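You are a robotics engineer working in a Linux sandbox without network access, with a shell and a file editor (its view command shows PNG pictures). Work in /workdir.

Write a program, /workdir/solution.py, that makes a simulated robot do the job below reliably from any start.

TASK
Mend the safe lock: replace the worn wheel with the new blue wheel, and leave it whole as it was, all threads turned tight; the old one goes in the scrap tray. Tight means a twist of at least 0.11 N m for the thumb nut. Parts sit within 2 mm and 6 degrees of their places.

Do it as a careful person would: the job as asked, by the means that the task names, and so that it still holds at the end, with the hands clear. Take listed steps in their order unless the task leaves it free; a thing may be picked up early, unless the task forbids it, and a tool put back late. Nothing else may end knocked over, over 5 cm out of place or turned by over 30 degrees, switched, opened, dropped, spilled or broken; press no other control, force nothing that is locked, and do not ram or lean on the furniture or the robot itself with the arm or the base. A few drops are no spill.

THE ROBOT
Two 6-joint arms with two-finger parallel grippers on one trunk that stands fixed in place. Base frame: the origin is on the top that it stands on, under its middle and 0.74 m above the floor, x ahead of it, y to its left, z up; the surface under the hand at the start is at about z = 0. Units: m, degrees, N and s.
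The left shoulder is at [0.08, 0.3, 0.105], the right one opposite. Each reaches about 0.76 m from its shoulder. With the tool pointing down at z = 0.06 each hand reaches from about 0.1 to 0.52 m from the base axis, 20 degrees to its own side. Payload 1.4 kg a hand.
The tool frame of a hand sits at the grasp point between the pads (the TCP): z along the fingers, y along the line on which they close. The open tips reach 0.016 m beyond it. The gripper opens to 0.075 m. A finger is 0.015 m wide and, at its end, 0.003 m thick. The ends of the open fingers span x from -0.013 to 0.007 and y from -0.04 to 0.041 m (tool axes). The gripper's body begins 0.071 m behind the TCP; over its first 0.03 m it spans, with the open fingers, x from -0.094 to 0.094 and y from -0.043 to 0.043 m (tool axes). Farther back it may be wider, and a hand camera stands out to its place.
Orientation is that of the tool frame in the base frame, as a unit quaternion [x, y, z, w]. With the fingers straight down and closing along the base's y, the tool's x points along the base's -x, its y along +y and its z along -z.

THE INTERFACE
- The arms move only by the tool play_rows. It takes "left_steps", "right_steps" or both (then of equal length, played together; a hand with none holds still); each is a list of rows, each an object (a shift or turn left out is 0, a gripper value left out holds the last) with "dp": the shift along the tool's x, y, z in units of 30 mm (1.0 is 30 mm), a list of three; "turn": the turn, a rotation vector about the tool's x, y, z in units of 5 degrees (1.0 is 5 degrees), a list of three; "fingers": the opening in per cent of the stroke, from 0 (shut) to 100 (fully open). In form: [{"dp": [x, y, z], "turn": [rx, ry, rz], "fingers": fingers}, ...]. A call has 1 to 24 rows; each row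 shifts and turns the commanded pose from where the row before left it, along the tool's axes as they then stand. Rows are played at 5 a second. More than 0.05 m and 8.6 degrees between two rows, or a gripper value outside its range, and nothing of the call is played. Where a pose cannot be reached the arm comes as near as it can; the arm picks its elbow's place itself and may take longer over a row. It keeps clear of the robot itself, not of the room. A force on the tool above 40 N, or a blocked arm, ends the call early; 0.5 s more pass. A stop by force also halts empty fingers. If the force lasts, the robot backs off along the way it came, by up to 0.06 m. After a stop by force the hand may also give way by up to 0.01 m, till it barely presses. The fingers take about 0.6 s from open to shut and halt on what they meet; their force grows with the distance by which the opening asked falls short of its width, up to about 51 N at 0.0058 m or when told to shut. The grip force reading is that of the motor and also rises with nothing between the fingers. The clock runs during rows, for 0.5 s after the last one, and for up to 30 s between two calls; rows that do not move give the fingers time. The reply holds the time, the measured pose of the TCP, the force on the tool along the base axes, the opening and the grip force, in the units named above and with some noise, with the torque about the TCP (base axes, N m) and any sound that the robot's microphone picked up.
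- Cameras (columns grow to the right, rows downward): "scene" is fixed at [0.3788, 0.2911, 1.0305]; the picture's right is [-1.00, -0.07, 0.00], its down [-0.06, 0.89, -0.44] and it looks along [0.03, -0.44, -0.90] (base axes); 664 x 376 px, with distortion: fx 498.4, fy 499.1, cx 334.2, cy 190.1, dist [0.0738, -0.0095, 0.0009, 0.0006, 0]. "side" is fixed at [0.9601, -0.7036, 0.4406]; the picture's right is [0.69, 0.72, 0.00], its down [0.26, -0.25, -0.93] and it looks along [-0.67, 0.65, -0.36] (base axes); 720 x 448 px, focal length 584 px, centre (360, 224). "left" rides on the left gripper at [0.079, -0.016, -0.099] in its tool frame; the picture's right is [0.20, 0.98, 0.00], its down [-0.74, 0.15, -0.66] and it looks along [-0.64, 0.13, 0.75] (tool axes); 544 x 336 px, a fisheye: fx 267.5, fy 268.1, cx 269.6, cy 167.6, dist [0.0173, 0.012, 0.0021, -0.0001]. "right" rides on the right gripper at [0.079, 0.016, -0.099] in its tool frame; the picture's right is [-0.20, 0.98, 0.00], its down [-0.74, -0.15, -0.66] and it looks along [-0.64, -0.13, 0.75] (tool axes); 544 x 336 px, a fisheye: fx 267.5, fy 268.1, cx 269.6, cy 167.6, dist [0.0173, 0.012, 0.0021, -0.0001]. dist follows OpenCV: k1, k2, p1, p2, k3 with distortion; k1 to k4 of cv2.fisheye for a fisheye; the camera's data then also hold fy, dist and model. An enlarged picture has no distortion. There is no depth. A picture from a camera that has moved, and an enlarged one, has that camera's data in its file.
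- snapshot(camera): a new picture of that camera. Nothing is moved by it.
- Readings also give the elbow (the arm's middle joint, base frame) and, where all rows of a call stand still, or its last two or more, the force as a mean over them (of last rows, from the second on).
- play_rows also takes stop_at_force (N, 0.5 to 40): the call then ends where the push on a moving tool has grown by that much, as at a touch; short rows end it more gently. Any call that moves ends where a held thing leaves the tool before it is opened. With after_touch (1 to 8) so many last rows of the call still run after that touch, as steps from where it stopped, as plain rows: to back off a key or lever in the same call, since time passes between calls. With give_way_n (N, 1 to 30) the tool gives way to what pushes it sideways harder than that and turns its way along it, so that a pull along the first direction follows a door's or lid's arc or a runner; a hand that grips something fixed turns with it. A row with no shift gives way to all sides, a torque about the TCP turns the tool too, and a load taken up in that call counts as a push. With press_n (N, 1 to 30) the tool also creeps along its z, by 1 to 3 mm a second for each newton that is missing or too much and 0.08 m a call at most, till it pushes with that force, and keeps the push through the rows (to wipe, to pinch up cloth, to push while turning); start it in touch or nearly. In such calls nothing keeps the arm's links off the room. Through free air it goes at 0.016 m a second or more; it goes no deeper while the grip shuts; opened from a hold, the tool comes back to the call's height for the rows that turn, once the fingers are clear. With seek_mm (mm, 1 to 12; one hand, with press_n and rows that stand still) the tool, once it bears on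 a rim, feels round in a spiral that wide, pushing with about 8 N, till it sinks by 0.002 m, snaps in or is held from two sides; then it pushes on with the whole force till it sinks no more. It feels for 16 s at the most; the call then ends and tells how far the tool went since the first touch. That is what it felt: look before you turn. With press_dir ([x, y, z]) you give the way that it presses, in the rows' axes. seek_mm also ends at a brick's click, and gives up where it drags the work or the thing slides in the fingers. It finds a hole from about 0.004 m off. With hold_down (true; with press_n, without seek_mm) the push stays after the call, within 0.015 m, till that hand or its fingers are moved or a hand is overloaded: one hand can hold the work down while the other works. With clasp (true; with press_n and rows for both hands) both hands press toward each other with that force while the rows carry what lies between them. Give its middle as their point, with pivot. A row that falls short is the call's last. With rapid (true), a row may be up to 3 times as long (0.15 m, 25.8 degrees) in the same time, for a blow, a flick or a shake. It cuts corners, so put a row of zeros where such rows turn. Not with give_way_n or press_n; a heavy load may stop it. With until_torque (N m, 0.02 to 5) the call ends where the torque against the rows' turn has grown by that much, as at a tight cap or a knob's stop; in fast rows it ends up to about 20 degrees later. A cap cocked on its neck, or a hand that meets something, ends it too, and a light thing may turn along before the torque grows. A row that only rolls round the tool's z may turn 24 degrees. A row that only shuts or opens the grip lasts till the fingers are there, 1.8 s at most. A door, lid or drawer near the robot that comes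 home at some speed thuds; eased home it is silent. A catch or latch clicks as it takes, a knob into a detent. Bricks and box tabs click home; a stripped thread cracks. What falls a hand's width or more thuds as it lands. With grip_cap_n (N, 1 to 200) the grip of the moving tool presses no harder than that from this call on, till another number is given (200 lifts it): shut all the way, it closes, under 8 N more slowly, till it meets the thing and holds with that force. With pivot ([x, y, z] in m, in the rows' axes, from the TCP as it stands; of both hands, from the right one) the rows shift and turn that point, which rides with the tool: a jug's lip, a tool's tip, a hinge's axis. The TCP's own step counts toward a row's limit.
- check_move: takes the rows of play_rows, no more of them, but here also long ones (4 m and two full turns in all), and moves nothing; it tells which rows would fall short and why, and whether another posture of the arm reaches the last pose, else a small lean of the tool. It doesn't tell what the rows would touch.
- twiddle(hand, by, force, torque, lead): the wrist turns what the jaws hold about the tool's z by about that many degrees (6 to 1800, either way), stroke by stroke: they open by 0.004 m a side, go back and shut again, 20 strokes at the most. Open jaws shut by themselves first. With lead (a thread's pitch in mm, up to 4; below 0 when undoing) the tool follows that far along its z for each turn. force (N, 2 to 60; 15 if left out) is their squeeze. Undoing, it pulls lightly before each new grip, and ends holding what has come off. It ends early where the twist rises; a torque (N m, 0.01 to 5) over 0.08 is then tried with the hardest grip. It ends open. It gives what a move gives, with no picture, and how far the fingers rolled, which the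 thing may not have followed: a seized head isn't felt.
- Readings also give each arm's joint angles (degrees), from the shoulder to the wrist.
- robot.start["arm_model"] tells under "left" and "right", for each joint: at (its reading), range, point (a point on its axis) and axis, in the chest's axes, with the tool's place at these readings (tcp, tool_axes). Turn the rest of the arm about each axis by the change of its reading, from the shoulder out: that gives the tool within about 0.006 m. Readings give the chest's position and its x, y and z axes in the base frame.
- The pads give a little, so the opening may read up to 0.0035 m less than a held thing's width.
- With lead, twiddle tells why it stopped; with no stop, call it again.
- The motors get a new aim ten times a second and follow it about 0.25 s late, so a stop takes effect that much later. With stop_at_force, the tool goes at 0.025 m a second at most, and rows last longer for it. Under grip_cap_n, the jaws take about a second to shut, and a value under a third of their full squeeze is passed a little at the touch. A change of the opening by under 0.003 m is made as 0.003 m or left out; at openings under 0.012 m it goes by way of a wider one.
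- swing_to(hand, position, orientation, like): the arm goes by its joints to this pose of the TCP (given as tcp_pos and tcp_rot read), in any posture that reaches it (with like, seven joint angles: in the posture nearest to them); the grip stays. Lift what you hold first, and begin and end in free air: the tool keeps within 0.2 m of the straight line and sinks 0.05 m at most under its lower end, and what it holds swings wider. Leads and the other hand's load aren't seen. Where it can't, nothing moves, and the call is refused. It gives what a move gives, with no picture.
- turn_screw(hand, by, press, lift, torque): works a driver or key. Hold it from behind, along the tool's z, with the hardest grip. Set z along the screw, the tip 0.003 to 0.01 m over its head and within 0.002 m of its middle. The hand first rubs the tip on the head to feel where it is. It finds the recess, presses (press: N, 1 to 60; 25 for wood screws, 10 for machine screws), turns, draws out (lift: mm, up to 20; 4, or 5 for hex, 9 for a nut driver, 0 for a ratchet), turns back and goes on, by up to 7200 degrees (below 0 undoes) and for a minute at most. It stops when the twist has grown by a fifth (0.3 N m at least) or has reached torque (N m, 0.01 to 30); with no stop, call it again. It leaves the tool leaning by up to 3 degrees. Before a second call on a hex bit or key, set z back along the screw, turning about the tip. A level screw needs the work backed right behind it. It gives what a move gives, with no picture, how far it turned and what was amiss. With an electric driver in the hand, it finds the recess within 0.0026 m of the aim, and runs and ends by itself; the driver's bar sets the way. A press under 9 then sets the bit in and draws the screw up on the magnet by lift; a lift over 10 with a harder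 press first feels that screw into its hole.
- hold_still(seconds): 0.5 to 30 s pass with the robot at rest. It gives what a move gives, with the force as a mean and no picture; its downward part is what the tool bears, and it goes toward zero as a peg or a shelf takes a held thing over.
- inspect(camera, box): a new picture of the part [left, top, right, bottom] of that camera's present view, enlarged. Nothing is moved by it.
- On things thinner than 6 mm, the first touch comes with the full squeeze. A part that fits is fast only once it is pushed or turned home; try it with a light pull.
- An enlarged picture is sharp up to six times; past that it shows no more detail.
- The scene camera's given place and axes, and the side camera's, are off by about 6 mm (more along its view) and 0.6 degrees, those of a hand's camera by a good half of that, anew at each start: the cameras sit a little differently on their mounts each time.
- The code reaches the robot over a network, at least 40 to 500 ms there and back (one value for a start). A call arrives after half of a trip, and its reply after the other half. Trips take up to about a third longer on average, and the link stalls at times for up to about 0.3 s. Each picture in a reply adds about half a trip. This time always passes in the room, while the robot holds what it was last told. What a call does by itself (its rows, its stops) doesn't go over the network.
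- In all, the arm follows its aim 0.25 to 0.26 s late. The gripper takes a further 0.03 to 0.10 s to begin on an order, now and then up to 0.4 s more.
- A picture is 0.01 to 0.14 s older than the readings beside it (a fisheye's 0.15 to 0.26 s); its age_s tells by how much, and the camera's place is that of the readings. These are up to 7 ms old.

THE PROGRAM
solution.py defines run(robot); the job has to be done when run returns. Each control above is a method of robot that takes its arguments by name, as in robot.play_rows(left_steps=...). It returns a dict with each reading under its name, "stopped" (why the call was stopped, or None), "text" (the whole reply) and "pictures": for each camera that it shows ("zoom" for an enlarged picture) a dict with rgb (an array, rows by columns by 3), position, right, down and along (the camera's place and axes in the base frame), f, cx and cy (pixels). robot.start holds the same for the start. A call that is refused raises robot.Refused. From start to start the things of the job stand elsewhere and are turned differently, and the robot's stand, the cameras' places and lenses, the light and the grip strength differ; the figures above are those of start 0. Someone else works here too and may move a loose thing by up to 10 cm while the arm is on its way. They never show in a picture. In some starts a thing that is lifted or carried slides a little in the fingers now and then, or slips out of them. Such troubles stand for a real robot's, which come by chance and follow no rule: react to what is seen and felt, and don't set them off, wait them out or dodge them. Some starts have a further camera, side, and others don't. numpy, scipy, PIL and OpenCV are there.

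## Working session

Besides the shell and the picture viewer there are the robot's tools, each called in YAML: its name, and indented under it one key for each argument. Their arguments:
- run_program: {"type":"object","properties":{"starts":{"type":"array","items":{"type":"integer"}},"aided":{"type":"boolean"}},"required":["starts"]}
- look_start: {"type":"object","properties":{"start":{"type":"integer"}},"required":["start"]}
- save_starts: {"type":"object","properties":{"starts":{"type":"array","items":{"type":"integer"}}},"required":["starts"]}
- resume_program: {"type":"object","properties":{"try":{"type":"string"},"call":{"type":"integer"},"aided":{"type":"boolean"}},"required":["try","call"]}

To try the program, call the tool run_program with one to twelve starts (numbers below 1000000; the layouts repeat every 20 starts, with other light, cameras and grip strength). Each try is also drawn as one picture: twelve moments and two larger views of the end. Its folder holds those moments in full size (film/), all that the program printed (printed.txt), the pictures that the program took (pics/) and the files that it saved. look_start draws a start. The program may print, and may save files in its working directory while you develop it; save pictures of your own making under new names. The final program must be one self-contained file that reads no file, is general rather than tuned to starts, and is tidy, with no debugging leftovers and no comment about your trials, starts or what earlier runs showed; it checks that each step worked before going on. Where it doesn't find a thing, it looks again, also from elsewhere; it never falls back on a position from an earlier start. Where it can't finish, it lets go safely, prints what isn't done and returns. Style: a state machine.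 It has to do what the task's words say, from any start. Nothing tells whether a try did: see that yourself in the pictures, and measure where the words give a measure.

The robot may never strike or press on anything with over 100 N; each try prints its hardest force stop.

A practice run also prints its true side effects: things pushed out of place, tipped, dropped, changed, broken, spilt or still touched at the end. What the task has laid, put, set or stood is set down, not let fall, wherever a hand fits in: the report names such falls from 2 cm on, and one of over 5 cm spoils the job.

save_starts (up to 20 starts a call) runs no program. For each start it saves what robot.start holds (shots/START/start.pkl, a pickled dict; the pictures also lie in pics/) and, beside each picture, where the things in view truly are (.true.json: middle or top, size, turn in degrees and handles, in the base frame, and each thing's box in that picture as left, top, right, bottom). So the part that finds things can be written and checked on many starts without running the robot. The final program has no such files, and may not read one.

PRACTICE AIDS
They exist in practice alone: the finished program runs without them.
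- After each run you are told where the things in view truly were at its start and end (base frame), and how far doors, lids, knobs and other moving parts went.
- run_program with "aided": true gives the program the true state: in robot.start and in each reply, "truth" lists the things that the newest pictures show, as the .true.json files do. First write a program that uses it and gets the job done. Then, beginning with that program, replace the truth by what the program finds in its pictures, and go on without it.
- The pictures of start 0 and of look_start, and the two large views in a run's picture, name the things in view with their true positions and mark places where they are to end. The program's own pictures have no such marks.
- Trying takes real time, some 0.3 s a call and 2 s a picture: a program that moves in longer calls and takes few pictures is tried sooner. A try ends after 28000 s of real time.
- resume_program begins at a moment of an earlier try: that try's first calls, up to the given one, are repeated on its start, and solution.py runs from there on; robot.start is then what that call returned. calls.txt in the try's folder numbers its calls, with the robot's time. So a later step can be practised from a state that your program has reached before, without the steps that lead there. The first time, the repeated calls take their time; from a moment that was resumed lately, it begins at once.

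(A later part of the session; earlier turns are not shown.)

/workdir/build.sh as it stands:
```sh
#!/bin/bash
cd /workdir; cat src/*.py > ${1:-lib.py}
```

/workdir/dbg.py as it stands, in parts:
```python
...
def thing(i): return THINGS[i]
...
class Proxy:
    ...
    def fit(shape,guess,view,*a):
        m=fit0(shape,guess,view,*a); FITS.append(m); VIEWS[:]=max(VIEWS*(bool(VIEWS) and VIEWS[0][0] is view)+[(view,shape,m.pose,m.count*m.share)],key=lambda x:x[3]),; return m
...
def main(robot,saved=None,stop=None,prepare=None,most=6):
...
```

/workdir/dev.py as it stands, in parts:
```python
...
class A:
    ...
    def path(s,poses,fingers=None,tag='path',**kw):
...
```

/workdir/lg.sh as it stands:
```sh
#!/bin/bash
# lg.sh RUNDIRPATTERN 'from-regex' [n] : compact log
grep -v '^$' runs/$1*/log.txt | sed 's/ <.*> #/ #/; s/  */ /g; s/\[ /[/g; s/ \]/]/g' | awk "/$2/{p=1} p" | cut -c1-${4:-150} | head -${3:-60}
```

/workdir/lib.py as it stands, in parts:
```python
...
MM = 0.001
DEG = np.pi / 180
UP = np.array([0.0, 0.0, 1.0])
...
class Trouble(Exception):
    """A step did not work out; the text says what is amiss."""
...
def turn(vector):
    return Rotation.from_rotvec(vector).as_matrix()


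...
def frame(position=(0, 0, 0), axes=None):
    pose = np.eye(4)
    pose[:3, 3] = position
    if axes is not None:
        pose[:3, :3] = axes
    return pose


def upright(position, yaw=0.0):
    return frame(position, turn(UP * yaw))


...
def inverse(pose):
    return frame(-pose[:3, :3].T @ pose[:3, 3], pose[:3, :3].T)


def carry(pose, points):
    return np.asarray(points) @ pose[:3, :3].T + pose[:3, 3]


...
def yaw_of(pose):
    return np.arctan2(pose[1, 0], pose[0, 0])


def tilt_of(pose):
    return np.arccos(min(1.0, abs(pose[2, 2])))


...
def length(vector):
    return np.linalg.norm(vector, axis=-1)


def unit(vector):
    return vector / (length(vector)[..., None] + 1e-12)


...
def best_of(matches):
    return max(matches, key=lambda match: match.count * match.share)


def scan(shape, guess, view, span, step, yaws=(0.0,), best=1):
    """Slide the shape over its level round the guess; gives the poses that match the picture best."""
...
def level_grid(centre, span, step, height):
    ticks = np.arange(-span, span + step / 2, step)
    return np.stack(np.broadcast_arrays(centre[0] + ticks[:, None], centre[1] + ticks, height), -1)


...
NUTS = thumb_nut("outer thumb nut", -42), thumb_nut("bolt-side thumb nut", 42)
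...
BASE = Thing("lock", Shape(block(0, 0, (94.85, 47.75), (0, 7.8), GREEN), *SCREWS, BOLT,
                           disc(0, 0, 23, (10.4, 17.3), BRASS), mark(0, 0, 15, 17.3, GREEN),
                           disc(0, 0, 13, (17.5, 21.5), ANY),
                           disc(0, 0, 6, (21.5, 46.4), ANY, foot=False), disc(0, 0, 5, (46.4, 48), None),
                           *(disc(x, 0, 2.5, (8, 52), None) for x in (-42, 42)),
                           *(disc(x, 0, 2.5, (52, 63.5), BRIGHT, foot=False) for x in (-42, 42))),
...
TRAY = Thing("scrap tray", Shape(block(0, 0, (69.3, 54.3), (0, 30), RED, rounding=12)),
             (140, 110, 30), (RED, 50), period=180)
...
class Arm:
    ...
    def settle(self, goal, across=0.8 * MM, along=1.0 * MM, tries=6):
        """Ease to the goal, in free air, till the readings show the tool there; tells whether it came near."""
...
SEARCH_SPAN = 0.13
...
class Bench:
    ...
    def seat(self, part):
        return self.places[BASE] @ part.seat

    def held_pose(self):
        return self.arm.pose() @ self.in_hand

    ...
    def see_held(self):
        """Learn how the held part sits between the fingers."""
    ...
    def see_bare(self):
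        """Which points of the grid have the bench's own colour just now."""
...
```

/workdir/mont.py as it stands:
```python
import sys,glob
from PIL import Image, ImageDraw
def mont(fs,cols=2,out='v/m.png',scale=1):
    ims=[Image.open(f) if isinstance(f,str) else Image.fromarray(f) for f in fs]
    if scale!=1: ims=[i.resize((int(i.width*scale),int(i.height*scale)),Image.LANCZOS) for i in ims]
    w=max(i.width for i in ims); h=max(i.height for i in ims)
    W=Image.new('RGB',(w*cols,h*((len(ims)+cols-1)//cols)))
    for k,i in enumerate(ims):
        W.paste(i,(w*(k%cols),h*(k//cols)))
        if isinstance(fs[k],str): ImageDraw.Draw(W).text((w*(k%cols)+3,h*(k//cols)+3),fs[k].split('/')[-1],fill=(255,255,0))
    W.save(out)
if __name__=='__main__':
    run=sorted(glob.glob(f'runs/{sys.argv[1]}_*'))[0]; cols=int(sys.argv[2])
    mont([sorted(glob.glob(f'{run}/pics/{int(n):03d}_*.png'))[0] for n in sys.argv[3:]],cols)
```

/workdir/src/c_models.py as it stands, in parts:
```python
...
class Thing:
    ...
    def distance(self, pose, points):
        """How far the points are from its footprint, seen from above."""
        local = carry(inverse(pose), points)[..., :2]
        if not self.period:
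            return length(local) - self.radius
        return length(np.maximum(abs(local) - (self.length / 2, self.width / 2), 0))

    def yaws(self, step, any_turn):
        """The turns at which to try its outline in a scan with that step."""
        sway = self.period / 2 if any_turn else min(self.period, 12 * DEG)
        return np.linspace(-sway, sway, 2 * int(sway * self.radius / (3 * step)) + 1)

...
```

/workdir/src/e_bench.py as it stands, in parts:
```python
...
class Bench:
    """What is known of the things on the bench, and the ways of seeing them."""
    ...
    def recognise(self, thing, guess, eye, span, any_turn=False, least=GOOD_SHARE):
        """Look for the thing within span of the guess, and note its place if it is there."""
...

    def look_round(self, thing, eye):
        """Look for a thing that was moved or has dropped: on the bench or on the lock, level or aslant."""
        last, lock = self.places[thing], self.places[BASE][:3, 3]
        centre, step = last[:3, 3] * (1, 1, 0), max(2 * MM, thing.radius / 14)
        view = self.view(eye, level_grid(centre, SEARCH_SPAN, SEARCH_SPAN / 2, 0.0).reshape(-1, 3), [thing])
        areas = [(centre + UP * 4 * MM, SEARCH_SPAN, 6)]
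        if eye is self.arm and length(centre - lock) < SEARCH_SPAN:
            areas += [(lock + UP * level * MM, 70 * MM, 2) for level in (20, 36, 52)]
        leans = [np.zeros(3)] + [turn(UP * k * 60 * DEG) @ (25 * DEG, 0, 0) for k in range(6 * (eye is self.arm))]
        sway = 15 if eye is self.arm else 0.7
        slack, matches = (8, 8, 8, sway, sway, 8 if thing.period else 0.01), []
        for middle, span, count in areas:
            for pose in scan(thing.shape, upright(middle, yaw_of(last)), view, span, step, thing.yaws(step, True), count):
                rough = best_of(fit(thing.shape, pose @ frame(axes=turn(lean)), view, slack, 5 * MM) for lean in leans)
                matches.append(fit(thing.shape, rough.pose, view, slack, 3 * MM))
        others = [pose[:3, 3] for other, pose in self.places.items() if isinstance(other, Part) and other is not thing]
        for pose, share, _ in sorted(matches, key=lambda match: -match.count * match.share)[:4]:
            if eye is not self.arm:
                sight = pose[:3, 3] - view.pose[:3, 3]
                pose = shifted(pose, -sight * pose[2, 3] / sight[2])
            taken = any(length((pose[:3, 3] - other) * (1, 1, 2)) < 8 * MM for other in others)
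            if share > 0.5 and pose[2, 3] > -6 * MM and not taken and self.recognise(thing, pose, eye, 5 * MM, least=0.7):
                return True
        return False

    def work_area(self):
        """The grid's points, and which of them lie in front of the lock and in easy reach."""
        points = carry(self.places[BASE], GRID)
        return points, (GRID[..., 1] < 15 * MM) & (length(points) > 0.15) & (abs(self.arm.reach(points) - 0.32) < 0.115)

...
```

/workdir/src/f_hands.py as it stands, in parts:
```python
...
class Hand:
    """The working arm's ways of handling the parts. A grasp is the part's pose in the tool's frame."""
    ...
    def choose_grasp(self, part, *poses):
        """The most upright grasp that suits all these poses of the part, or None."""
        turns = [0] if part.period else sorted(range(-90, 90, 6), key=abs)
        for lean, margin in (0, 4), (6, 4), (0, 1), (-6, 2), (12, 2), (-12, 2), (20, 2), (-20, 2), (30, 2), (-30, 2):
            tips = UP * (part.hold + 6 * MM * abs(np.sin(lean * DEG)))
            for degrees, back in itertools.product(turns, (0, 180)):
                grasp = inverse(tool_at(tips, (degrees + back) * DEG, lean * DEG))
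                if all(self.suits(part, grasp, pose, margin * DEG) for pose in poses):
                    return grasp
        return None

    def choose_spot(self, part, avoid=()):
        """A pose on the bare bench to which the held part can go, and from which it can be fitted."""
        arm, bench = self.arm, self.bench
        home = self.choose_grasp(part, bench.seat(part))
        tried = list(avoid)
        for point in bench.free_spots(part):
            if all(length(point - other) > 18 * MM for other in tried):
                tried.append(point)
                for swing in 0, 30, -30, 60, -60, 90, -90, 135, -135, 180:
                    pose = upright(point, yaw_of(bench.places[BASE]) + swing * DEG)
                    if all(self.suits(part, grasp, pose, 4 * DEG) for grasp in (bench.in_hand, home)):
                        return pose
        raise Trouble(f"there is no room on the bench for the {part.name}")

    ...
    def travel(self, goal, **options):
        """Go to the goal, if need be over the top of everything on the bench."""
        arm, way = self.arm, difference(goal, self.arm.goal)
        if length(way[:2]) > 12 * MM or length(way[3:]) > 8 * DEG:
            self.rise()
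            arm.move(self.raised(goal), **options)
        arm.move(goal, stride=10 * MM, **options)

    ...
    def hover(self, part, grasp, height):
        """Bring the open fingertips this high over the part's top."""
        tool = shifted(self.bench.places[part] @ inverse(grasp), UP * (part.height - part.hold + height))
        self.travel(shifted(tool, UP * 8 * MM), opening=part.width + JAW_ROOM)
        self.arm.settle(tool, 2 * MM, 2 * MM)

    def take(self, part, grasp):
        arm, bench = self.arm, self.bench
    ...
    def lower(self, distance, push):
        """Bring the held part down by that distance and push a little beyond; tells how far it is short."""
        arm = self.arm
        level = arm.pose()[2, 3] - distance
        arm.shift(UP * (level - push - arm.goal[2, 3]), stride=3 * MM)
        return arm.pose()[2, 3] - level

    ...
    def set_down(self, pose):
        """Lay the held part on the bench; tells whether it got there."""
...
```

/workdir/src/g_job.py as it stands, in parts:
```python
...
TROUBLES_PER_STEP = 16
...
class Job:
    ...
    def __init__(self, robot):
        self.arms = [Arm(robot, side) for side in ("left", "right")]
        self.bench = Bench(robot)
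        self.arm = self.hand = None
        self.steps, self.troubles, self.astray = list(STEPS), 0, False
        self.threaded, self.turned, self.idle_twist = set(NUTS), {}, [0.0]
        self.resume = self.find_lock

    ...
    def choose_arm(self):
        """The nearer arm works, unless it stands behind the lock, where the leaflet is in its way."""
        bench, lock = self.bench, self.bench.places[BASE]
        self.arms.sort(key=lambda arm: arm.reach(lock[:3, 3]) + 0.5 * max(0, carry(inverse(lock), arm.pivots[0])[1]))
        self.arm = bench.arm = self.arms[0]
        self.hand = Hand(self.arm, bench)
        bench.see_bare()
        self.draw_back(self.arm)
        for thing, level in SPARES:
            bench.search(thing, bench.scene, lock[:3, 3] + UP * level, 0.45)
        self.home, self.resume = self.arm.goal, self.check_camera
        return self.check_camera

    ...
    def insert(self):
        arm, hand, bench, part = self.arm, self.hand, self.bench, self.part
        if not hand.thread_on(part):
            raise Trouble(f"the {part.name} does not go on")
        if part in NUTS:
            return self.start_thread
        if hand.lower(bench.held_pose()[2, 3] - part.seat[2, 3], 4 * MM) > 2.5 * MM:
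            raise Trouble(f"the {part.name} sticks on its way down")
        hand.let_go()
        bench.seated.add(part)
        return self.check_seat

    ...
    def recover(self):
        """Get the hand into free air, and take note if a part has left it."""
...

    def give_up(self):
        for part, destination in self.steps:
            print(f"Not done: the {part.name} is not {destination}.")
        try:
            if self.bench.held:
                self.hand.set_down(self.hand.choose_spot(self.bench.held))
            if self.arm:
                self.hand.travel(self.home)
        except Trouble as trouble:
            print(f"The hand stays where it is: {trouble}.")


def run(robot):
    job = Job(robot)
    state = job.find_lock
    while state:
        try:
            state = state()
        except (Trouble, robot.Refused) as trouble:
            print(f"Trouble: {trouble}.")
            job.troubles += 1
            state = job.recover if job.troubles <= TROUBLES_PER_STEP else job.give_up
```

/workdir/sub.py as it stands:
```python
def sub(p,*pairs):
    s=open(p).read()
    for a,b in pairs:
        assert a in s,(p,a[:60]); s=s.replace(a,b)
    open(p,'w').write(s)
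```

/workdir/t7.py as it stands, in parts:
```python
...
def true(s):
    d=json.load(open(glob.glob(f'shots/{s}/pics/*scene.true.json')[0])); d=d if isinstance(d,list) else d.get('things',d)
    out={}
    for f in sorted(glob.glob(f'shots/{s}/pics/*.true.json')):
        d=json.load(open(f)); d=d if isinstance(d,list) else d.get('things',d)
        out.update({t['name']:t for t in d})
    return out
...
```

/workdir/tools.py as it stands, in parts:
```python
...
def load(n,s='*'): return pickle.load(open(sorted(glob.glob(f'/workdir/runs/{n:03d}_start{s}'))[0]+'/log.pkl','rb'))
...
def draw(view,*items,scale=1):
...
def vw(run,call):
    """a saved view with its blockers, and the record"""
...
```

```bash
cd /workdir; cat > t20.py <<'E'
import dbg,time
from tools import *
v,d=vw('028',657)
th=NUTS[0]
print({t.name:(p[:3,3]*1000).round() for t,p in d['places'].items()})
print([ (t['name'],np.round(np.array(t['centre'])*1000),t.get('tilt')) for t in d['truth'] if 'centre' in t and 'nut' in t['name']])
last,lock=d['places'][th],d['places'][BASE][:3,3]
centre, step = last[:3, 3] * (1, 1, 0), max(2 * MM, th.radius / 14)
areas = [(centre + UP * 4 * MM, SEARCH_SPAN, 6)]+[(lock + UP * level * MM, 70 * MM, 2) for level in (20, 36, 52)]
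leans = [np.zeros(3)] + [turn(UP * k * 60 * DEG) @ (25 * DEG, 0, 0) for k in range(6)]
slack=(8,8,8,15,15,.01); items=[]
for middle, span, count in areas:
    for pose in scan(th.shape, upright(middle, yaw_of(last)), v, span, step, th.yaws(step, True), count):
        rough = best_of(fit(th.shape, pose @ frame(axes=turn(lean)), v, slack, 5 * MM) for lean in leans)
        m=fit(th.shape, rough.pose, v, slack, 3 * MM); items.append((th.shape,m.pose))
        print(pose[:3,3]*1000,'->',m.pose[:3,3]*1000,round(tilt_of(m.pose)/DEG),round(m.share,2),m.count)
cv2.imwrite('v/a.png',draw(v,*items)[...,::-1])
E
python3 t20.py
```

```text
{'lock': array([306.,  81.,   0.]), 'scrap tray': array([ 277., -224.,    2.]), 'stand': array([255., 300.,   0.]), 'bolt-side thumb nut': array([191.,  62.,   1.]), 'worn wheel': array([ 269., -202.,    9.]), 'blue wheel': array([306.,  81.,  21.]), 'spacer': array([306.,  81.,  29.]), 'red wheel': array([306.,  81.,  33.]), 'drive cam': array([306.,  81.,  40.]), 'hood': array([306.,  81.,   8.]), 'outer thumb nut': array([219., 143.,   0.])}
[('thumb nut', array([210., 136.,   7.]), 0), ('thumb nut', array([185.,  64.,   7.]), 0)]
[214.7 137.1   4. ] -> [216.3 124.6  -9.2] 26 0.93 119
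[194.7  75.1   4. ] -> [197.9  75.2   7. ] 28 0.93 37
[264.7  13.1   4. ] -> [265.5  13.    4.5] 38 0.63 60
[264.7 167.1   4. ] -> [266.6 165.6  14.6] 21 0.47 58
[334.7  41.1   4. ] -> [334.7  41.1   4. ] 0 0.0 0
[192.7  67.1   4. ] -> [189.3  67.3   5.1] 36 0.83 24
[260.1  26.7  20. ] -> [262.6  25.4  20.2] 20 0.76 69
[262.1  18.7  20. ] -> [265.3  17.6  18. ] 38 0.82 75
[254.1  46.7  36. ] -> [257.6  45.   35.1] 22 0.72 58
[256.1  38.7  36. ] -> [260.   39.9  34.9] 38 0.79 65
[364.1 114.7  52. ] -> [377.3 108.6  37.5] 40 0.77 107
[374.1  30.7  52. ] -> [380.2  21.7  42.4] 40 0.9 104
```

View /workdir/v/a.png

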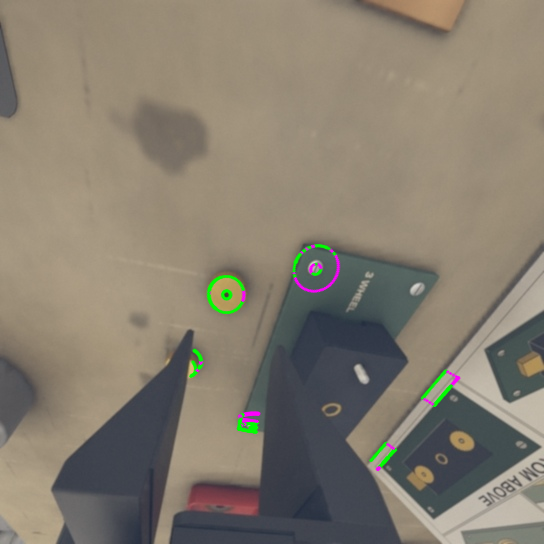

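```bash
cd /workdir; cat t7.py | head -30; python3 - <<'E'
import json,glob,numpy as np
for s in (0,1,2,3,6,15):
    f=sorted(glob.glob(f'shots/{s}/pics/*scene*.true.json')+glob.glob(f'shots/{s}/*scene*.true.json'))[0]
    d=json.load(open(f)); T=d if isinstance(d,list) else d.get('things',d)
    lock=[t for t in T if 'green' in t['name'] or 'hood' in t['name']][0]
    c=np.array(lock['centre'][:2]); a=np.radians(lock['yaw']); Rm=np.array([[np.cos(a),np.sin(a)],[-np.sin(a),np.cos(a)]])
    print(s,lock['yaw'],'; '.join(f"{t['name'][:14]} {(Rm@(np.array(t.get('centre',t.get('top'))[:2])-c)*1000).round()} {np.round(np.array(t.get('size',[0]))*1000)}" for t in T if not any(w in t['name'] for w in('nut','hood')) and ('centre' in t or 'top' in t)))
E
```

```text
from tools import *
def start(s): return pickle.load(open(f'shots/{s}/start.pkl','rb'))
def true(s):
    d=json.load(open(glob.glob(f'shots/{s}/pics/*scene.true.json')[0])); d=d if isinstance(d,list) else d.get('things',d)
    out={}
    for f in sorted(glob.glob(f'shots/{s}/pics/*.true.json')):
        d=json.load(open(f)); d=d if isinstance(d,list) else d.get('things',d)
        out.update({t['name']:t for t in d})
    return out
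def plain(p):
    K=np.array([[p['f'],0,p['cx']-.5],[0,p.get('fy',p['f']),p['cy']-.5],[0,0,1]]); N=K.copy(); N[1,1]=p['f']
    return dict(p,rgb=cv2.undistort(p['rgb'],K,np.array(p.get('dist',[0]*5),float),None,N))
if __name__=='__main__':
  for s in range(20):
    v=View(plain(start(s)['pictures']['scene'])); T=true(s); out=[]
    for name,tint,r,z in (('lock hood',GREEN,.05,.008),('blue wheel',BLUE,.012,.019),('scrap tray',RED,.05,.015)):
        c=patches(v,tint,r,np.array([.35,0,z]),.6)
        d=length(c[:,:2]-T[name]['centre'][:2]); k=int(np.argmax(d<.05)) if (d<.05).any() else -1
        out.append((k,round(d[k]*1000)))
    print(s,out)
0 0.0 blue wheel [-220.  -50.] [46. 46.  7.]; scrap [300. -30.] [134. 104.]; leaflet [  4. 184.] [420. 193. 265.]; scrap tray [300. -30.] [140. 110.  30.]
1 -90.0 blue wheel [-220.  -50.] [46. 46.  7.]; scrap [300. -30.] [134. 104.]; scrap tray [300. -30.] [140. 110.  30.]; leaflet [123. 254.] [420. 193. 265.]; relocker box [500. 360.] [170. 120.  70.]; dial ring box [-480.  360.] [150. 140. 110.]
2 -90.0 blue wheel [-221.  -50.] [46. 46.  7.]; scrap [300. -30.] [134. 104.]; scrap tray [300. -30.] [140. 110.  30.]; leaflet [-32. 215.] [420. 193. 265.]; relocker box [500. 360.] [170. 120.  70.]; dial ring box [-480.  360.] [150. 140. 110.]
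3 -90.0 blue wheel [-220.  -50.] [46. 46.  7.]; scrap [300. -30.] [134. 104.]; scrap tray [300. -30.] [140. 110.  30.]; leaflet [-17. 281.] [420. 193. 265.]; relocker box [500. 360.] [170. 120.  70.]; dial ring box [-480.  360.] [150. 140. 110.]
6 0.0 blue wheel [-220.  -50.] [46. 46.  7.]; scrap [300. -30.] [134. 104.]; leaflet [114. 201.] [420. 193. 265.]; scrap tray [300. -30.] [140. 110.  30.]
15 -135.0 blue wheel [-220.  -50.] [46. 46.  7.]; scrap [300. -30.] [134. 104.]; relocker box [500. 360.] [170. 120.  70.]; leaflet [-42. 264.] [420. 193. 265.]; scrap tray [300. -30.] [140. 110.  30.]
```

```bash
cd /workdir; cp -r src old/src_ctx4; cat sub.py; cat > e1.py <<'E'
from sub import sub
import re
s=open('src/e_bench.py').read()
a=s.index('    def look_round(self'); b=s.index('    def work_area(self)')
new='''    def may_lie(self, thing, foot):
        """Whether the thing can have come to rest there; behind the lock stands the leaflet with its pictures."""
        lock = self.places[BASE]
        highest = BASE.height + 4 * MM if BASE.distance(lock, foot) < thing.radius else 20 * MM
        taken = any(length((foot - pose[:3, 3]) * (1, 1, 2)) < 8 * MM
                    for other, pose in self.places.items() if isinstance(other, Part) and other is not thing)
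        return -8 * MM < foot[2] < highest and (thing is TRAY or carry(inverse(lock), foot)[1] < 70 * MM) and not taken

    def look_round(self, thing, eye):
        """Look for a thing that was moved or has dropped: first lying level, on the bench or the lock, then aslant."""
        last, lock = self.places[thing], self.places[BASE][:3, 3]
        centre, step = last[:3, 3] * (1, 1, 0), max(2 * MM, thing.radius / 14)
        view = self.view(eye, level_grid(centre, SEARCH_SPAN, SEARCH_SPAN / 2, 0.0).reshape(-1, 3), [thing])
        areas = [(centre + UP * 2 * MM, SEARCH_SPAN, 6)]
        if eye is self.arm and length(centre - lock) < SEARCH_SPAN and thing is not TRAY:
            areas += [(lock + UP * level * MM, 70 * MM, 2) for level in (8, 21, 36, 52)]
        guesses = [pose for middle, span, count in areas for pose in scan(
            thing.shape, upright(middle, yaw_of(last)), view, span, step, thing.yaws(step, True), count)]
        aslant = [turn(UP * k * 60 * DEG) @ (25 * DEG, 0, 0) for k in range(6)]
        for leans, sway in [([np.zeros(3)], 0.7)] + [(aslant, 15)] * (eye is self.arm):
            slack, matches = (8, 8, 4, sway, sway, 8 if thing.period else 0.01), []
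            for guess in guesses:
                rough = best_of(fit(thing.shape, guess @ frame(axes=turn(lean)), view, slack, 5 * MM) for lean in leans)
                match = fit(thing.shape, rough.pose, view, slack, 3 * MM)
                facing = unit(view.pose[:3, 3] - match.pose[:3, 3]) @ match.pose[:3, 2]
                if match.share > 0.5 and facing > 0.45 and self.may_lie(thing, match.pose[:3, 3]):
                    matches.append(match)
            for match in sorted(matches, key=lambda match: -match.count * match.share)[:3]:
                if self.recognise(thing, match.pose, eye, 5 * MM, least=0.75):
                    return True
        return False

'''
open('src/e_bench.py','w').write(s[:a]+new+s[b:])
E
python3 e1.py; ./build.sh; cat > t21.py <<'E'
import dbg,time,sys
from tools import *
def go(run,call):
    v,d=vw(run,call); th=d['subjects'][0]
    b=Bench.__new__(Bench); b.arm=object() if d['hand'] else None; b.places=d['places']; eye=b.arm if d['hand'] else 1
    b.view=lambda *a:v
    def rec(thing,pose,*a,**k): print('   cand',pose[:3,3]*1000,round(tilt_of(pose)/DEG)); return False
    b.recognise=rec
    print(run,call,th.name,[np.round(np.array(t['centre'])*1000) for t in d['truth'] if 'centre' in t and th.name.split()[-1] in t['name']])
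    t=time.time(); b.look_round(th,eye); print('  ',round(time.time()-t,1),'s')
for run in('027','028'):
  for f in sorted(glob.glob(f'runs/{run}*/vw/*.pkl')):
    d=pickle.load(open(f,'rb')); call=int(f.split('/')[-1][:-4])
    if d['state']=='find_part' and d['f']<450: go(run,call)
E
python3 t21.py
```

```text
def sub(p,*pairs):
    s=open(p).read()
    for a,b in pairs:
        assert a in s,(p,a[:60]); s=s.replace(a,b)
    open(p,'w').write(s)
027 471 spacer [array([223., 194.,   2.])]
   cand [226.2 192.   -6.2] 0
   cand [228.  194.3  -1.6] 8
   cand [225.6 147.8   2.6] 26
   cand [226.7 149.2   5.4] 28
   1.6 s
028 478 spacer [array([224., 194.,   2.])]
   cand [226.7 191.5  -4.3] 0
   cand [228.4 193.9  -0. ] 8
   cand [228.4 193.9  -0.1] 8
   1.3 s
028 657 outer thumb nut [array([210., 136.,   7.]), array([185.,  64.,   7.])]
   cand [216.  135.6   1.1] 0
   cand [265.9   7.9   5.4] 0
   cand [194.5  73.6   1.9] 0
   cand [216.4 126.3  -5.7] 26
   cand [198.6  72.3   3.8] 30
   4.6 s
```

```bash
cd /workdir; cat > e2.py <<'E'
from sub import sub
sub('src/g_job.py',
("""                return grasp
        raise Trouble(f"the fingers cannot get at the {part.name}")
""","""                return grasp
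        self.astray = True
        raise Trouble(f"the fingers cannot get at the {part.name}")
"""),
("""        if hand.lower(bench.held_pose()[2, 3] - part.seat[2, 3], 4 * MM) > 2.5 * MM:
            raise Trouble(f"the {part.name} sticks on its way down")
""","""        if hand.lower(bench.held_pose()[2, 3] - part.seat[2, 3], 4 * MM) > 2.5 * MM:
            bench.see_held()
            if hand.lower(bench.held_pose()[2, 3] - part.seat[2, 3], 6 * MM) > 2.5 * MM:
                raise Trouble(f"the {part.name} sticks on its way down")
"""),
("""    def give_up(self):
        for part, destination in self.steps:
            print(f"Not done: the {part.name} is not {destination}.")
        try:
            if self.bench.held:
                self.hand.set_down(self.hand.choose_spot(self.bench.held))
            if self.arm:
                self.hand.travel(self.home)
        except Trouble as trouble:
            print(f"The hand stays where it is: {trouble}.")
""","""    def give_up(self):
        """Lay down what is held, and take the hand out of the way."""
        if self.arm:
            self.recover()
            if self.bench.held:
                self.hand.set_down(self.hand.choose_spot(self.bench.held))
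            self.hand.travel(self.home)
"""),
("""    while state:
        try:
            state = state()
        except (Trouble, robot.Refused) as trouble:
            print(f"Trouble: {trouble}.")
            job.troubles += 1
            state = job.recover if job.troubles <= TROUBLES_PER_STEP else job.give_up
""","""    while state and job.troubles <= TROUBLES_PER_STEP + 3:
        try:
            state = state()
        except (Trouble, ValueError, robot.Refused) as trouble:
            print(f"Trouble: {trouble}.")
            job.troubles += 1
            state = job.recover if job.troubles <= TROUBLES_PER_STEP else job.give_up
    for part, destination in job.steps:
        print(f"Not done: the {part.name} is not {destination}.")
"""),
("""        self.arm = self.hand = None
""","""        self.arm = self.hand = self.home = None
"""),
("""        self.hand = Hand(self.arm, bench)
        bench.see_bare()""","""        self.hand, self.home = Hand(self.arm, bench), self.arm.goal
        bench.see_bare()"""))
sub('src/f_hands.py',
("""        home = self.choose_grasp(part, bench.seat(part))
        tried = list(avoid)""","""        grasps = [grasp for grasp in (bench.in_hand, self.choose_grasp(part, bench.seat(part))) if grasp is not None]
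        tried = list(avoid)"""),
("for grasp in (bench.in_hand, home)):","for grasp in grasps):"),
("""        self.arm.settle(tool, 2 * MM, 2 * MM)

    def take""","""        if not self.arm.settle(tool, 2 * MM, 2 * MM) and self.arm.pose()[2, 3] > tool[2, 3] + 4 * MM:
            raise Trouble(f"something is in the way over the {part.name}")

    def take"""))
E
python3 e2.py; ./build.sh; cat > solution.py <<'E'
import sys; sys.path.insert(0,'/workdir')
import dbg
def run(robot):
    dbg.main(robot)
E
```

```text
  File "/workdir/e2.py", line 26
    ""","""    def give_up(self):
        ^^^^^^^^^^^^^^^^^^^^^^^^^
SyntaxError: invalid syntax. Perhaps you forgot a comma?
```

run_program:
  starts: [8,20]
  aided: true

```text
start 8: the program ran to its end; ended at 1352 s after 894 calls; force stops 0; side effects: none; picture: runs/029_start8/film.png
truly, at the start (base frame, m): blue wheel middle [0.25, 0.3, 0.016], turned -90.0 degrees; lock hood middle [0.3, 0.08, 0.03], turned -90.0 degrees; thumb nut middle [0.3, 0.122, 0.058], turned -90.0 degrees; thumb nut middle [0.3, 0.038, 0.058], turned -90.0 degrees; scrap top [0.27, -0.22, 0.004], turned -90.0 degrees; leaflet middle [0.532, 0.163, 0.133], turned -99.0 degrees; scrap tray middle [0.27, -0.22, 0.015], turned -90.0 degrees; relocker box middle [0.66, -0.42, 0.035], turned -90.0 degrees; dial ring box middle [0.66, 0.56, 0.055], turned -89.0 degrees
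truly, at the end (base frame, m): blue wheel middle [0.3, 0.08, 0.025], turned -89.0 degrees; lock hood middle [0.3, 0.079, 0.03], turned -90.0 degrees; thumb nut middle [0.3, 0.122, 0.058], turned 21.0 degrees; thumb nut middle [0.3, 0.038, 0.058], turned -38.0 degrees; worn wheel middle [0.263, -0.201, 0.008], turned -68.0 degrees; scrap top [0.27, -0.22, 0.004], turned -90.0 degrees; scrap tray middle [0.27, -0.22, 0.015], turned -90.0 degrees; leaflet middle [0.532, 0.163, 0.133], turned -99.0 degrees; relocker box middle [0.66, -0.42, 0.035], turned -90.0 degrees
END t 1352.1 calls 893

start 20: the program ran to its end; ended at 1424 s after 924 calls; force stops 0; side effects: none; picture: runs/029_start20/film.png
truly, at the start (base frame, m): blue wheel middle [0.15, -0.1, 0.016], turned 0.0 degrees; lock hood middle [0.37, -0.05, 0.03], turned 0.0 degrees; thumb nut middle [0.328, -0.05, 0.058], turned 0.0 degrees; thumb nut middle [0.412, -0.05, 0.058], turned 0.0 degrees; scrap top [0.67, -0.08, 0.004], turned 0.0 degrees; leaflet middle [0.374, 0.134, 0.133], turned -8.0 degrees; scrap tray middle [0.67, -0.08, 0.015], turned 0.0 degrees
truly, at the end (base frame, m): blue wheel middle [0.37, -0.05, 0.025], turned 0.0 degrees; lock hood middle [0.37, -0.051, 0.03], turned 0.0 degrees; thumb nut middle [0.328, -0.05, 0.058], turned -122.0 degrees; thumb nut middle [0.412, -0.05, 0.058], turned 46.0 degrees; worn wheel middle [0.654, -0.084, 0.008], turned 20.0 degrees; scrap top [0.67, -0.08, 0.004], turned 0.0 degrees; leaflet middle [0.374, 0.134, 0.133], turned -8.0 degrees
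TROUBLE: the hood sticks on its way down (call 605)
END t 1423.7 calls 923
```

```bash
cd /workdir; ./lg.sh 029_start8 'find_lock' 60 130; echo ...; ./lg.sh 029_start8 'approach outer' 70 200
```

```text
[find_lock outer thumb nut] t=0 call=0 cpu=0
 see lock Sce True 0.99/712 [296.5 79.6 0.] y-89.5 t0 d [-1.5 -42.4 0.] #2
 hits 9 9
 hits 48 48
 hits 1 14
 hits 48 48
[choose_arm outer thumb nut] t=0 call=3 cpu=2
 see blue whee Sce False 0.37/65 [244.7 302.3 12.] #8
 see blue whee Sce False 0.12/21 [285.2 -343.4 12.] #9
 see blue whee Sce False 0.12/21 [114.2 363.1 12.] #10
 see blue whee Sce False 0.07/8 [271.7 25.6 12.] #11
 see scrap tra Sce True 0.78/120 [267.9 -220.5 0.] y-89.5 t0 d [-3.5 -0.1 0.] #13
[check_camera outer thumb nut] t=6 call=13 cpu=4
 mount 1.00/128 [-4.9 -0.4 3.3]
[check_arm outer thumb nut] t=10 call=16 cpu=4
 lock 0.93/644 [-4.7 -3.1 1.9 0.5 -2.7 0.7] #19
 lock 0.95/531 [-0. -0.4 -0.4 0.1 -0.3 0.1] #22
 lock 0.92/548 [0.6 0.3 -0.4 -0. 0.3 -0.1] #25
 lock 0.92/562 [-0.3 0.1 0.3 0.1 -0.2 0.1] #28
 drag [3. 8. 4. 5. 6. 3.] droop [0. -1. -3. 2. 0. -0.] offs [0. -0.2 -0.1 -1.4 2.3 0.8] [-12.9 -3.9 -0.3]
[find_spares outer thumb nut] t=35 call=32 cpu=5
 see blue whee Arm False 0.18/12 [330.2 9.8 12.] #35
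 see blue whee Arm False 0.12/7 [330.2 117.8 12.] #36
 see blue whee Arm False 0.15/8 [276.2 5.3 12.] #37
 see blue whee Arm False 0.09/12 [-23. -62.2 12.] #38
 see blue whee Sce True 0.93/162 [244.3 298.9 12.] y-89.5 t0 d [-0.4 -5.6 0.] #40
[loosen outer thumb nut] t=41 call=42 cpu=5
 lock 0.88/449 [0.4 0.4 0.3 -0. 0.3 -0.1] #48
-0.07 0.00 -0.05 -0.04 -0.05 -0.06 -0.04 -0.01 0.00 -0.05 -0.02 -0.04 -0.02 free
 held 0.99/93 [2.3 -0. -0.3 0. 1.3 0.] #157
[lay_aside outer thumb nut] t=221 call=157 cpu=7
 held 0.96/92 [0.7 -0.1 -0.6 -0. 1.8 -0.] #162
 lower [10.5 6.] short -0.0 at [210.3 139.3 -0.] F [-0.4, 1.1, 8.8]
 see outer thu Arm True 0.96/131 [209.8 141.5 -0.4] y-89.6 t0 d [-0.3 2.1 -0.7] #168
outer thumb nut: laid aside
[loosen bolt-side thumb nut] t=233 call=168 cpu=7
 lock 0.97/481 [0.1 0.3 -1. 0.2 0.1 -0.] #174
-0.04 0.02 -0.02 -0.03 -0.02 0.01 -0.02 -0.02 -0.05 -0.05 -0.05 -0.01 -0.01 free
 held 1.00/91 [2. -0. 0.2 -0.1 1.8 0.] #280
[lay_aside bolt-side thumb nut] t=412 call=280 cpu=8
 held 0.98/90 [0. -0. 0. 0.1 0.1 -0.] #285
 lower [9.6 6.] short -0.7 at [185.8 84.1 -0.7] F [-0.2, -0.6, 6.4]
 see bolt-side Arm True 0.93/127 [184.8 85.3 -0.8] y-89.4 t0 d [-0.5 0.6 -0.5] #291
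bolt-side thumb nut: laid aside
[approach hood] t=424 call=291 cpu=9
[pick hood] t=424 call=291 cpu=9
 lock 0.93/350 [-0.5 0. 0.5 -0.2 -0.2 0.1] #296
 see hood Arm True 1.00/179 [296.5 79.5 7.9] y-89.6 t0 d [0.1 -0.1 -0.1] #297
 grip 57.6 tips [295.9 79.8 27.9] h -90 tilt 0 F [0.6, 0.3, 0.0]
 held 0.96/137 [1. 0.2 0.2 -0.1 0.3 0.1] #304
[lay_aside hood] t=446 call=304 cpu=9
 held 0.96/137 [-0. 0. -0. -0. 0. -0.] #311
 lower [8.2 6.] short 1.6 at [151.8 -22.6 1.6] F [0.8, -0.6, 7.1]
 see hood Arm True 0.99/180 [151.5 -23. 2.9] y-89.8 t0 d [0.8 -1. 0.8] #318
hood: laid aside
[approach drive cam] t=462 call=318 cpu=9
[pick drive cam] t=462 call=318 cpu=9
 lock 0.86/439 [-0.2 0.3 0.3 -0.1 -0.1 -0.] #324
 see drive cam Arm True 0.85/113 n0.0 [296.4 79.7 39.7] y-89.5 t0 d [-0. 0.1 -0.3] #325
 grip 32.6 tips [296.2 79.6 42.] h -90 tilt 0 F [-0.3, 0.0, -0.1]
...
[approach outer thumb nut] t=857 call=600 cpu=39
 see outer thu Arm True 0.90/122 [209.4 139. -0.8] y-89.6 t0 d [-0.4 -2.5 -0.4] #604
[pick outer thumb nut] t=862 call=604 cpu=39
 see outer thu Arm True 0.97/132 [209.8 140. 0.5] y-89.6 t0 d [0.4 1. 1.2] #608
 grip 23.5 tips [210.1 140.7 7.6] h -90 tilt 0 F [-0.1, -0.4, -0.5]
 held 0.97/92 [1.4 -0. -0.1 -0.1 0.5 0.] #614
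[insert outer thumb nut] t=876 call=614 cpu=39
 lock 0.90/266 [-0.1 -0.3 0.1 0. 0.1 0.1] held-seat [0.6 -1.1 25.8 -0.3 -0.5 0.2] #619
 held 0.96/91 [0.2 -0.1 -0.3 0.1 0.1 -0.] #620
 lower drift [0. 0. 0.] [6.9 7.] short -0.6 at [296.3 120.9 64.4] F [0.3, -1.7, 7.1]
 lock 0.92/289 [-0.1 -0.1 0.3 0.1 0. -0.1] held-seat [-0.5 -2. 13.3 -0.2 -0.1 -0.2] #627
 held 0.98/93 [0. -0. -0.1 0. 0.1 -0.] #629
 lower drift [-0.1 -1. 0.] [5.9 7.] short -5.9 at [296.4 123.2 59.2] F [0.2, -0.3, 0.2]
[start_thread outer thumb nut] t=902 call=635 cpu=40
 lower [2.2 3.] short -0.6 at [296.4 123.4 56.4] F [1.3, -1.3, 4.8]
[run_down outer thumb nut] t=909 call=640 cpu=40
 lock 0.76/369x7 [0.5 -2. 1.3 -0. -0.4 -0.2] #646
0.02 0.05 0.05 0.04 0.03 0.05 0.00 0.04 0.05 0.06 0.05 0.03 0.10 
[tighten outer thumb nut] t=1082 call=728 cpu=42
 grip 23.5 tips [296.2 120.9 58.] h 53 tilt 0 F [-0.7, 0.0, 1.9]
0.17,0.19,0.26,0.26,0.41,0.41,0.41 outer thumb nut: turned with 0.36 N m
[check_nut outer thumb nut] t=1095 call=738 cpu=42
 lock 0.96/528 [0.9 -0.2 -0.8 0. -0.2 0.2] #740
 see outer thu Arm True 0.94/128 [296.1 121.6 52.] y-89.5 t0 d [0. 0. -0.] #741
outer thumb nut: fitted
[approach bolt-side thumb nut] t=1097 call=741 cpu=42
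 see bolt-side Arm True 0.93/126 [186. 82.3 0.8] y-89.4 t0 d [1.2 -3. 1.5] #745
[pick bolt-side thumb nut] t=1103 call=745 cpu=42
 see bolt-side Arm True 0.96/132 [185.6 82.9 1.6] y-89.4 t0 d [-0.3 0.6 0.8] #749
 grip 23.5 tips [186. 83.2 6.2] h -89 tilt 0 F [-0.2, -1.0, -0.1]
 held 0.99/92 [1.7 0. 0.2 0.1 0.4 -0.] #756
[insert bolt-side thumb nut] t=1119 call=756 cpu=42
 lock 0.87/317 [-0.4 1.7 -1.3 0.1 0.4 -0.1] held-seat [-0.1 1.3 21.3 -0.2 0.3 -0.4] #761
 held 1.00/93 [-0.1 0. 0.1 -0. -0.1 0.] #762
 lower drift [-0.1 -1. 0.] [5. 7.] short -0.7 at [296. 38.8 64.3] F [1.2, -2.4, 8.1]
 lock 0.86/319 [-0.2 0.1 0.2 0.1 0. -0.] held-seat [-1.4 0.4 13. 0.1 0. 0.1] #771
 held 0.98/91 [0.1 -0. -0.1 -0. 0.1 -0.] #773
 lower drift [-0.9 -0.5 -0.] [7.3 7.] short -0.7 at [297.8 37.2 64.3] F [0.8, -2.3, 7.2]
 lock 0.86/315 [0.1 0.4 -0. 0. -0. -0.] held-seat [0.5 -1.4 13. 0.1 0. 0.3] #780
 held 0.99/92 [0. -0. -0. 0. 0.1 -0.] #782
 lower drift [-0.8 -1.4 0.1] [6.5 7.] short -7.3 at [297.2 38.8 57.7] F [-0.4, 0.1, 0.6]
[start_thread bolt-side thumb nut] t=1160 call=787 cpu=43
 lower [0.7 3.] short -0.9 at [297.4 39. 56.1] F [-0.3, -2.1, 5.0]
[run_down bolt-side thumb nut] t=1167 call=792 cpu=43
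 lock 0.86/365 [1.7 1.4 0.6 -1.6 1.1 0.] #798
0.02 0.01 0.04 0.04 0.01 0.07 0.05 0.04 0.01 0.08 0.01 0.00 0.02 
[tighten bolt-side thumb nut] t=1334 call=878 cpu=44
 grip 23.5 tips [297.4 38.3 56.5] h 42 tilt 0 F [-0.4, -1.5, 3.0]
0.28,0.18,0.3,0.43,0.43,0.43 bolt-side thumb nut: turned with 0.41 N m
[check_nut bolt-side thumb nut] t=1345 call=887 cpu=44
 lock 0.95/448 [-0.7 -2.8 0.2 1.9 -1.3 0.2] #889
 see bolt-side Arm True 0.96/131 [296.7 37.4 52.1] y-89.5 t0 d [-0.1 -0.2 0.1] #890
bolt-side thumb nut: fitted
[withdraw] t=1347 call=890 cpu=44
The lock is mended.
END t 1352.1 calls 893
<blue w [300. 80. 25.] y-89.0 t0> <lock h [300. 79. 30.] y-90.0 t0> <thumb [300. 122. 58.] y21.0 t0> <thumb [300. 38. 58.] y-38.0 t0> <worn w [263. -201. 8.] y-68.0 t0> <scrap [270. -220. 15.] y-90.0 
```

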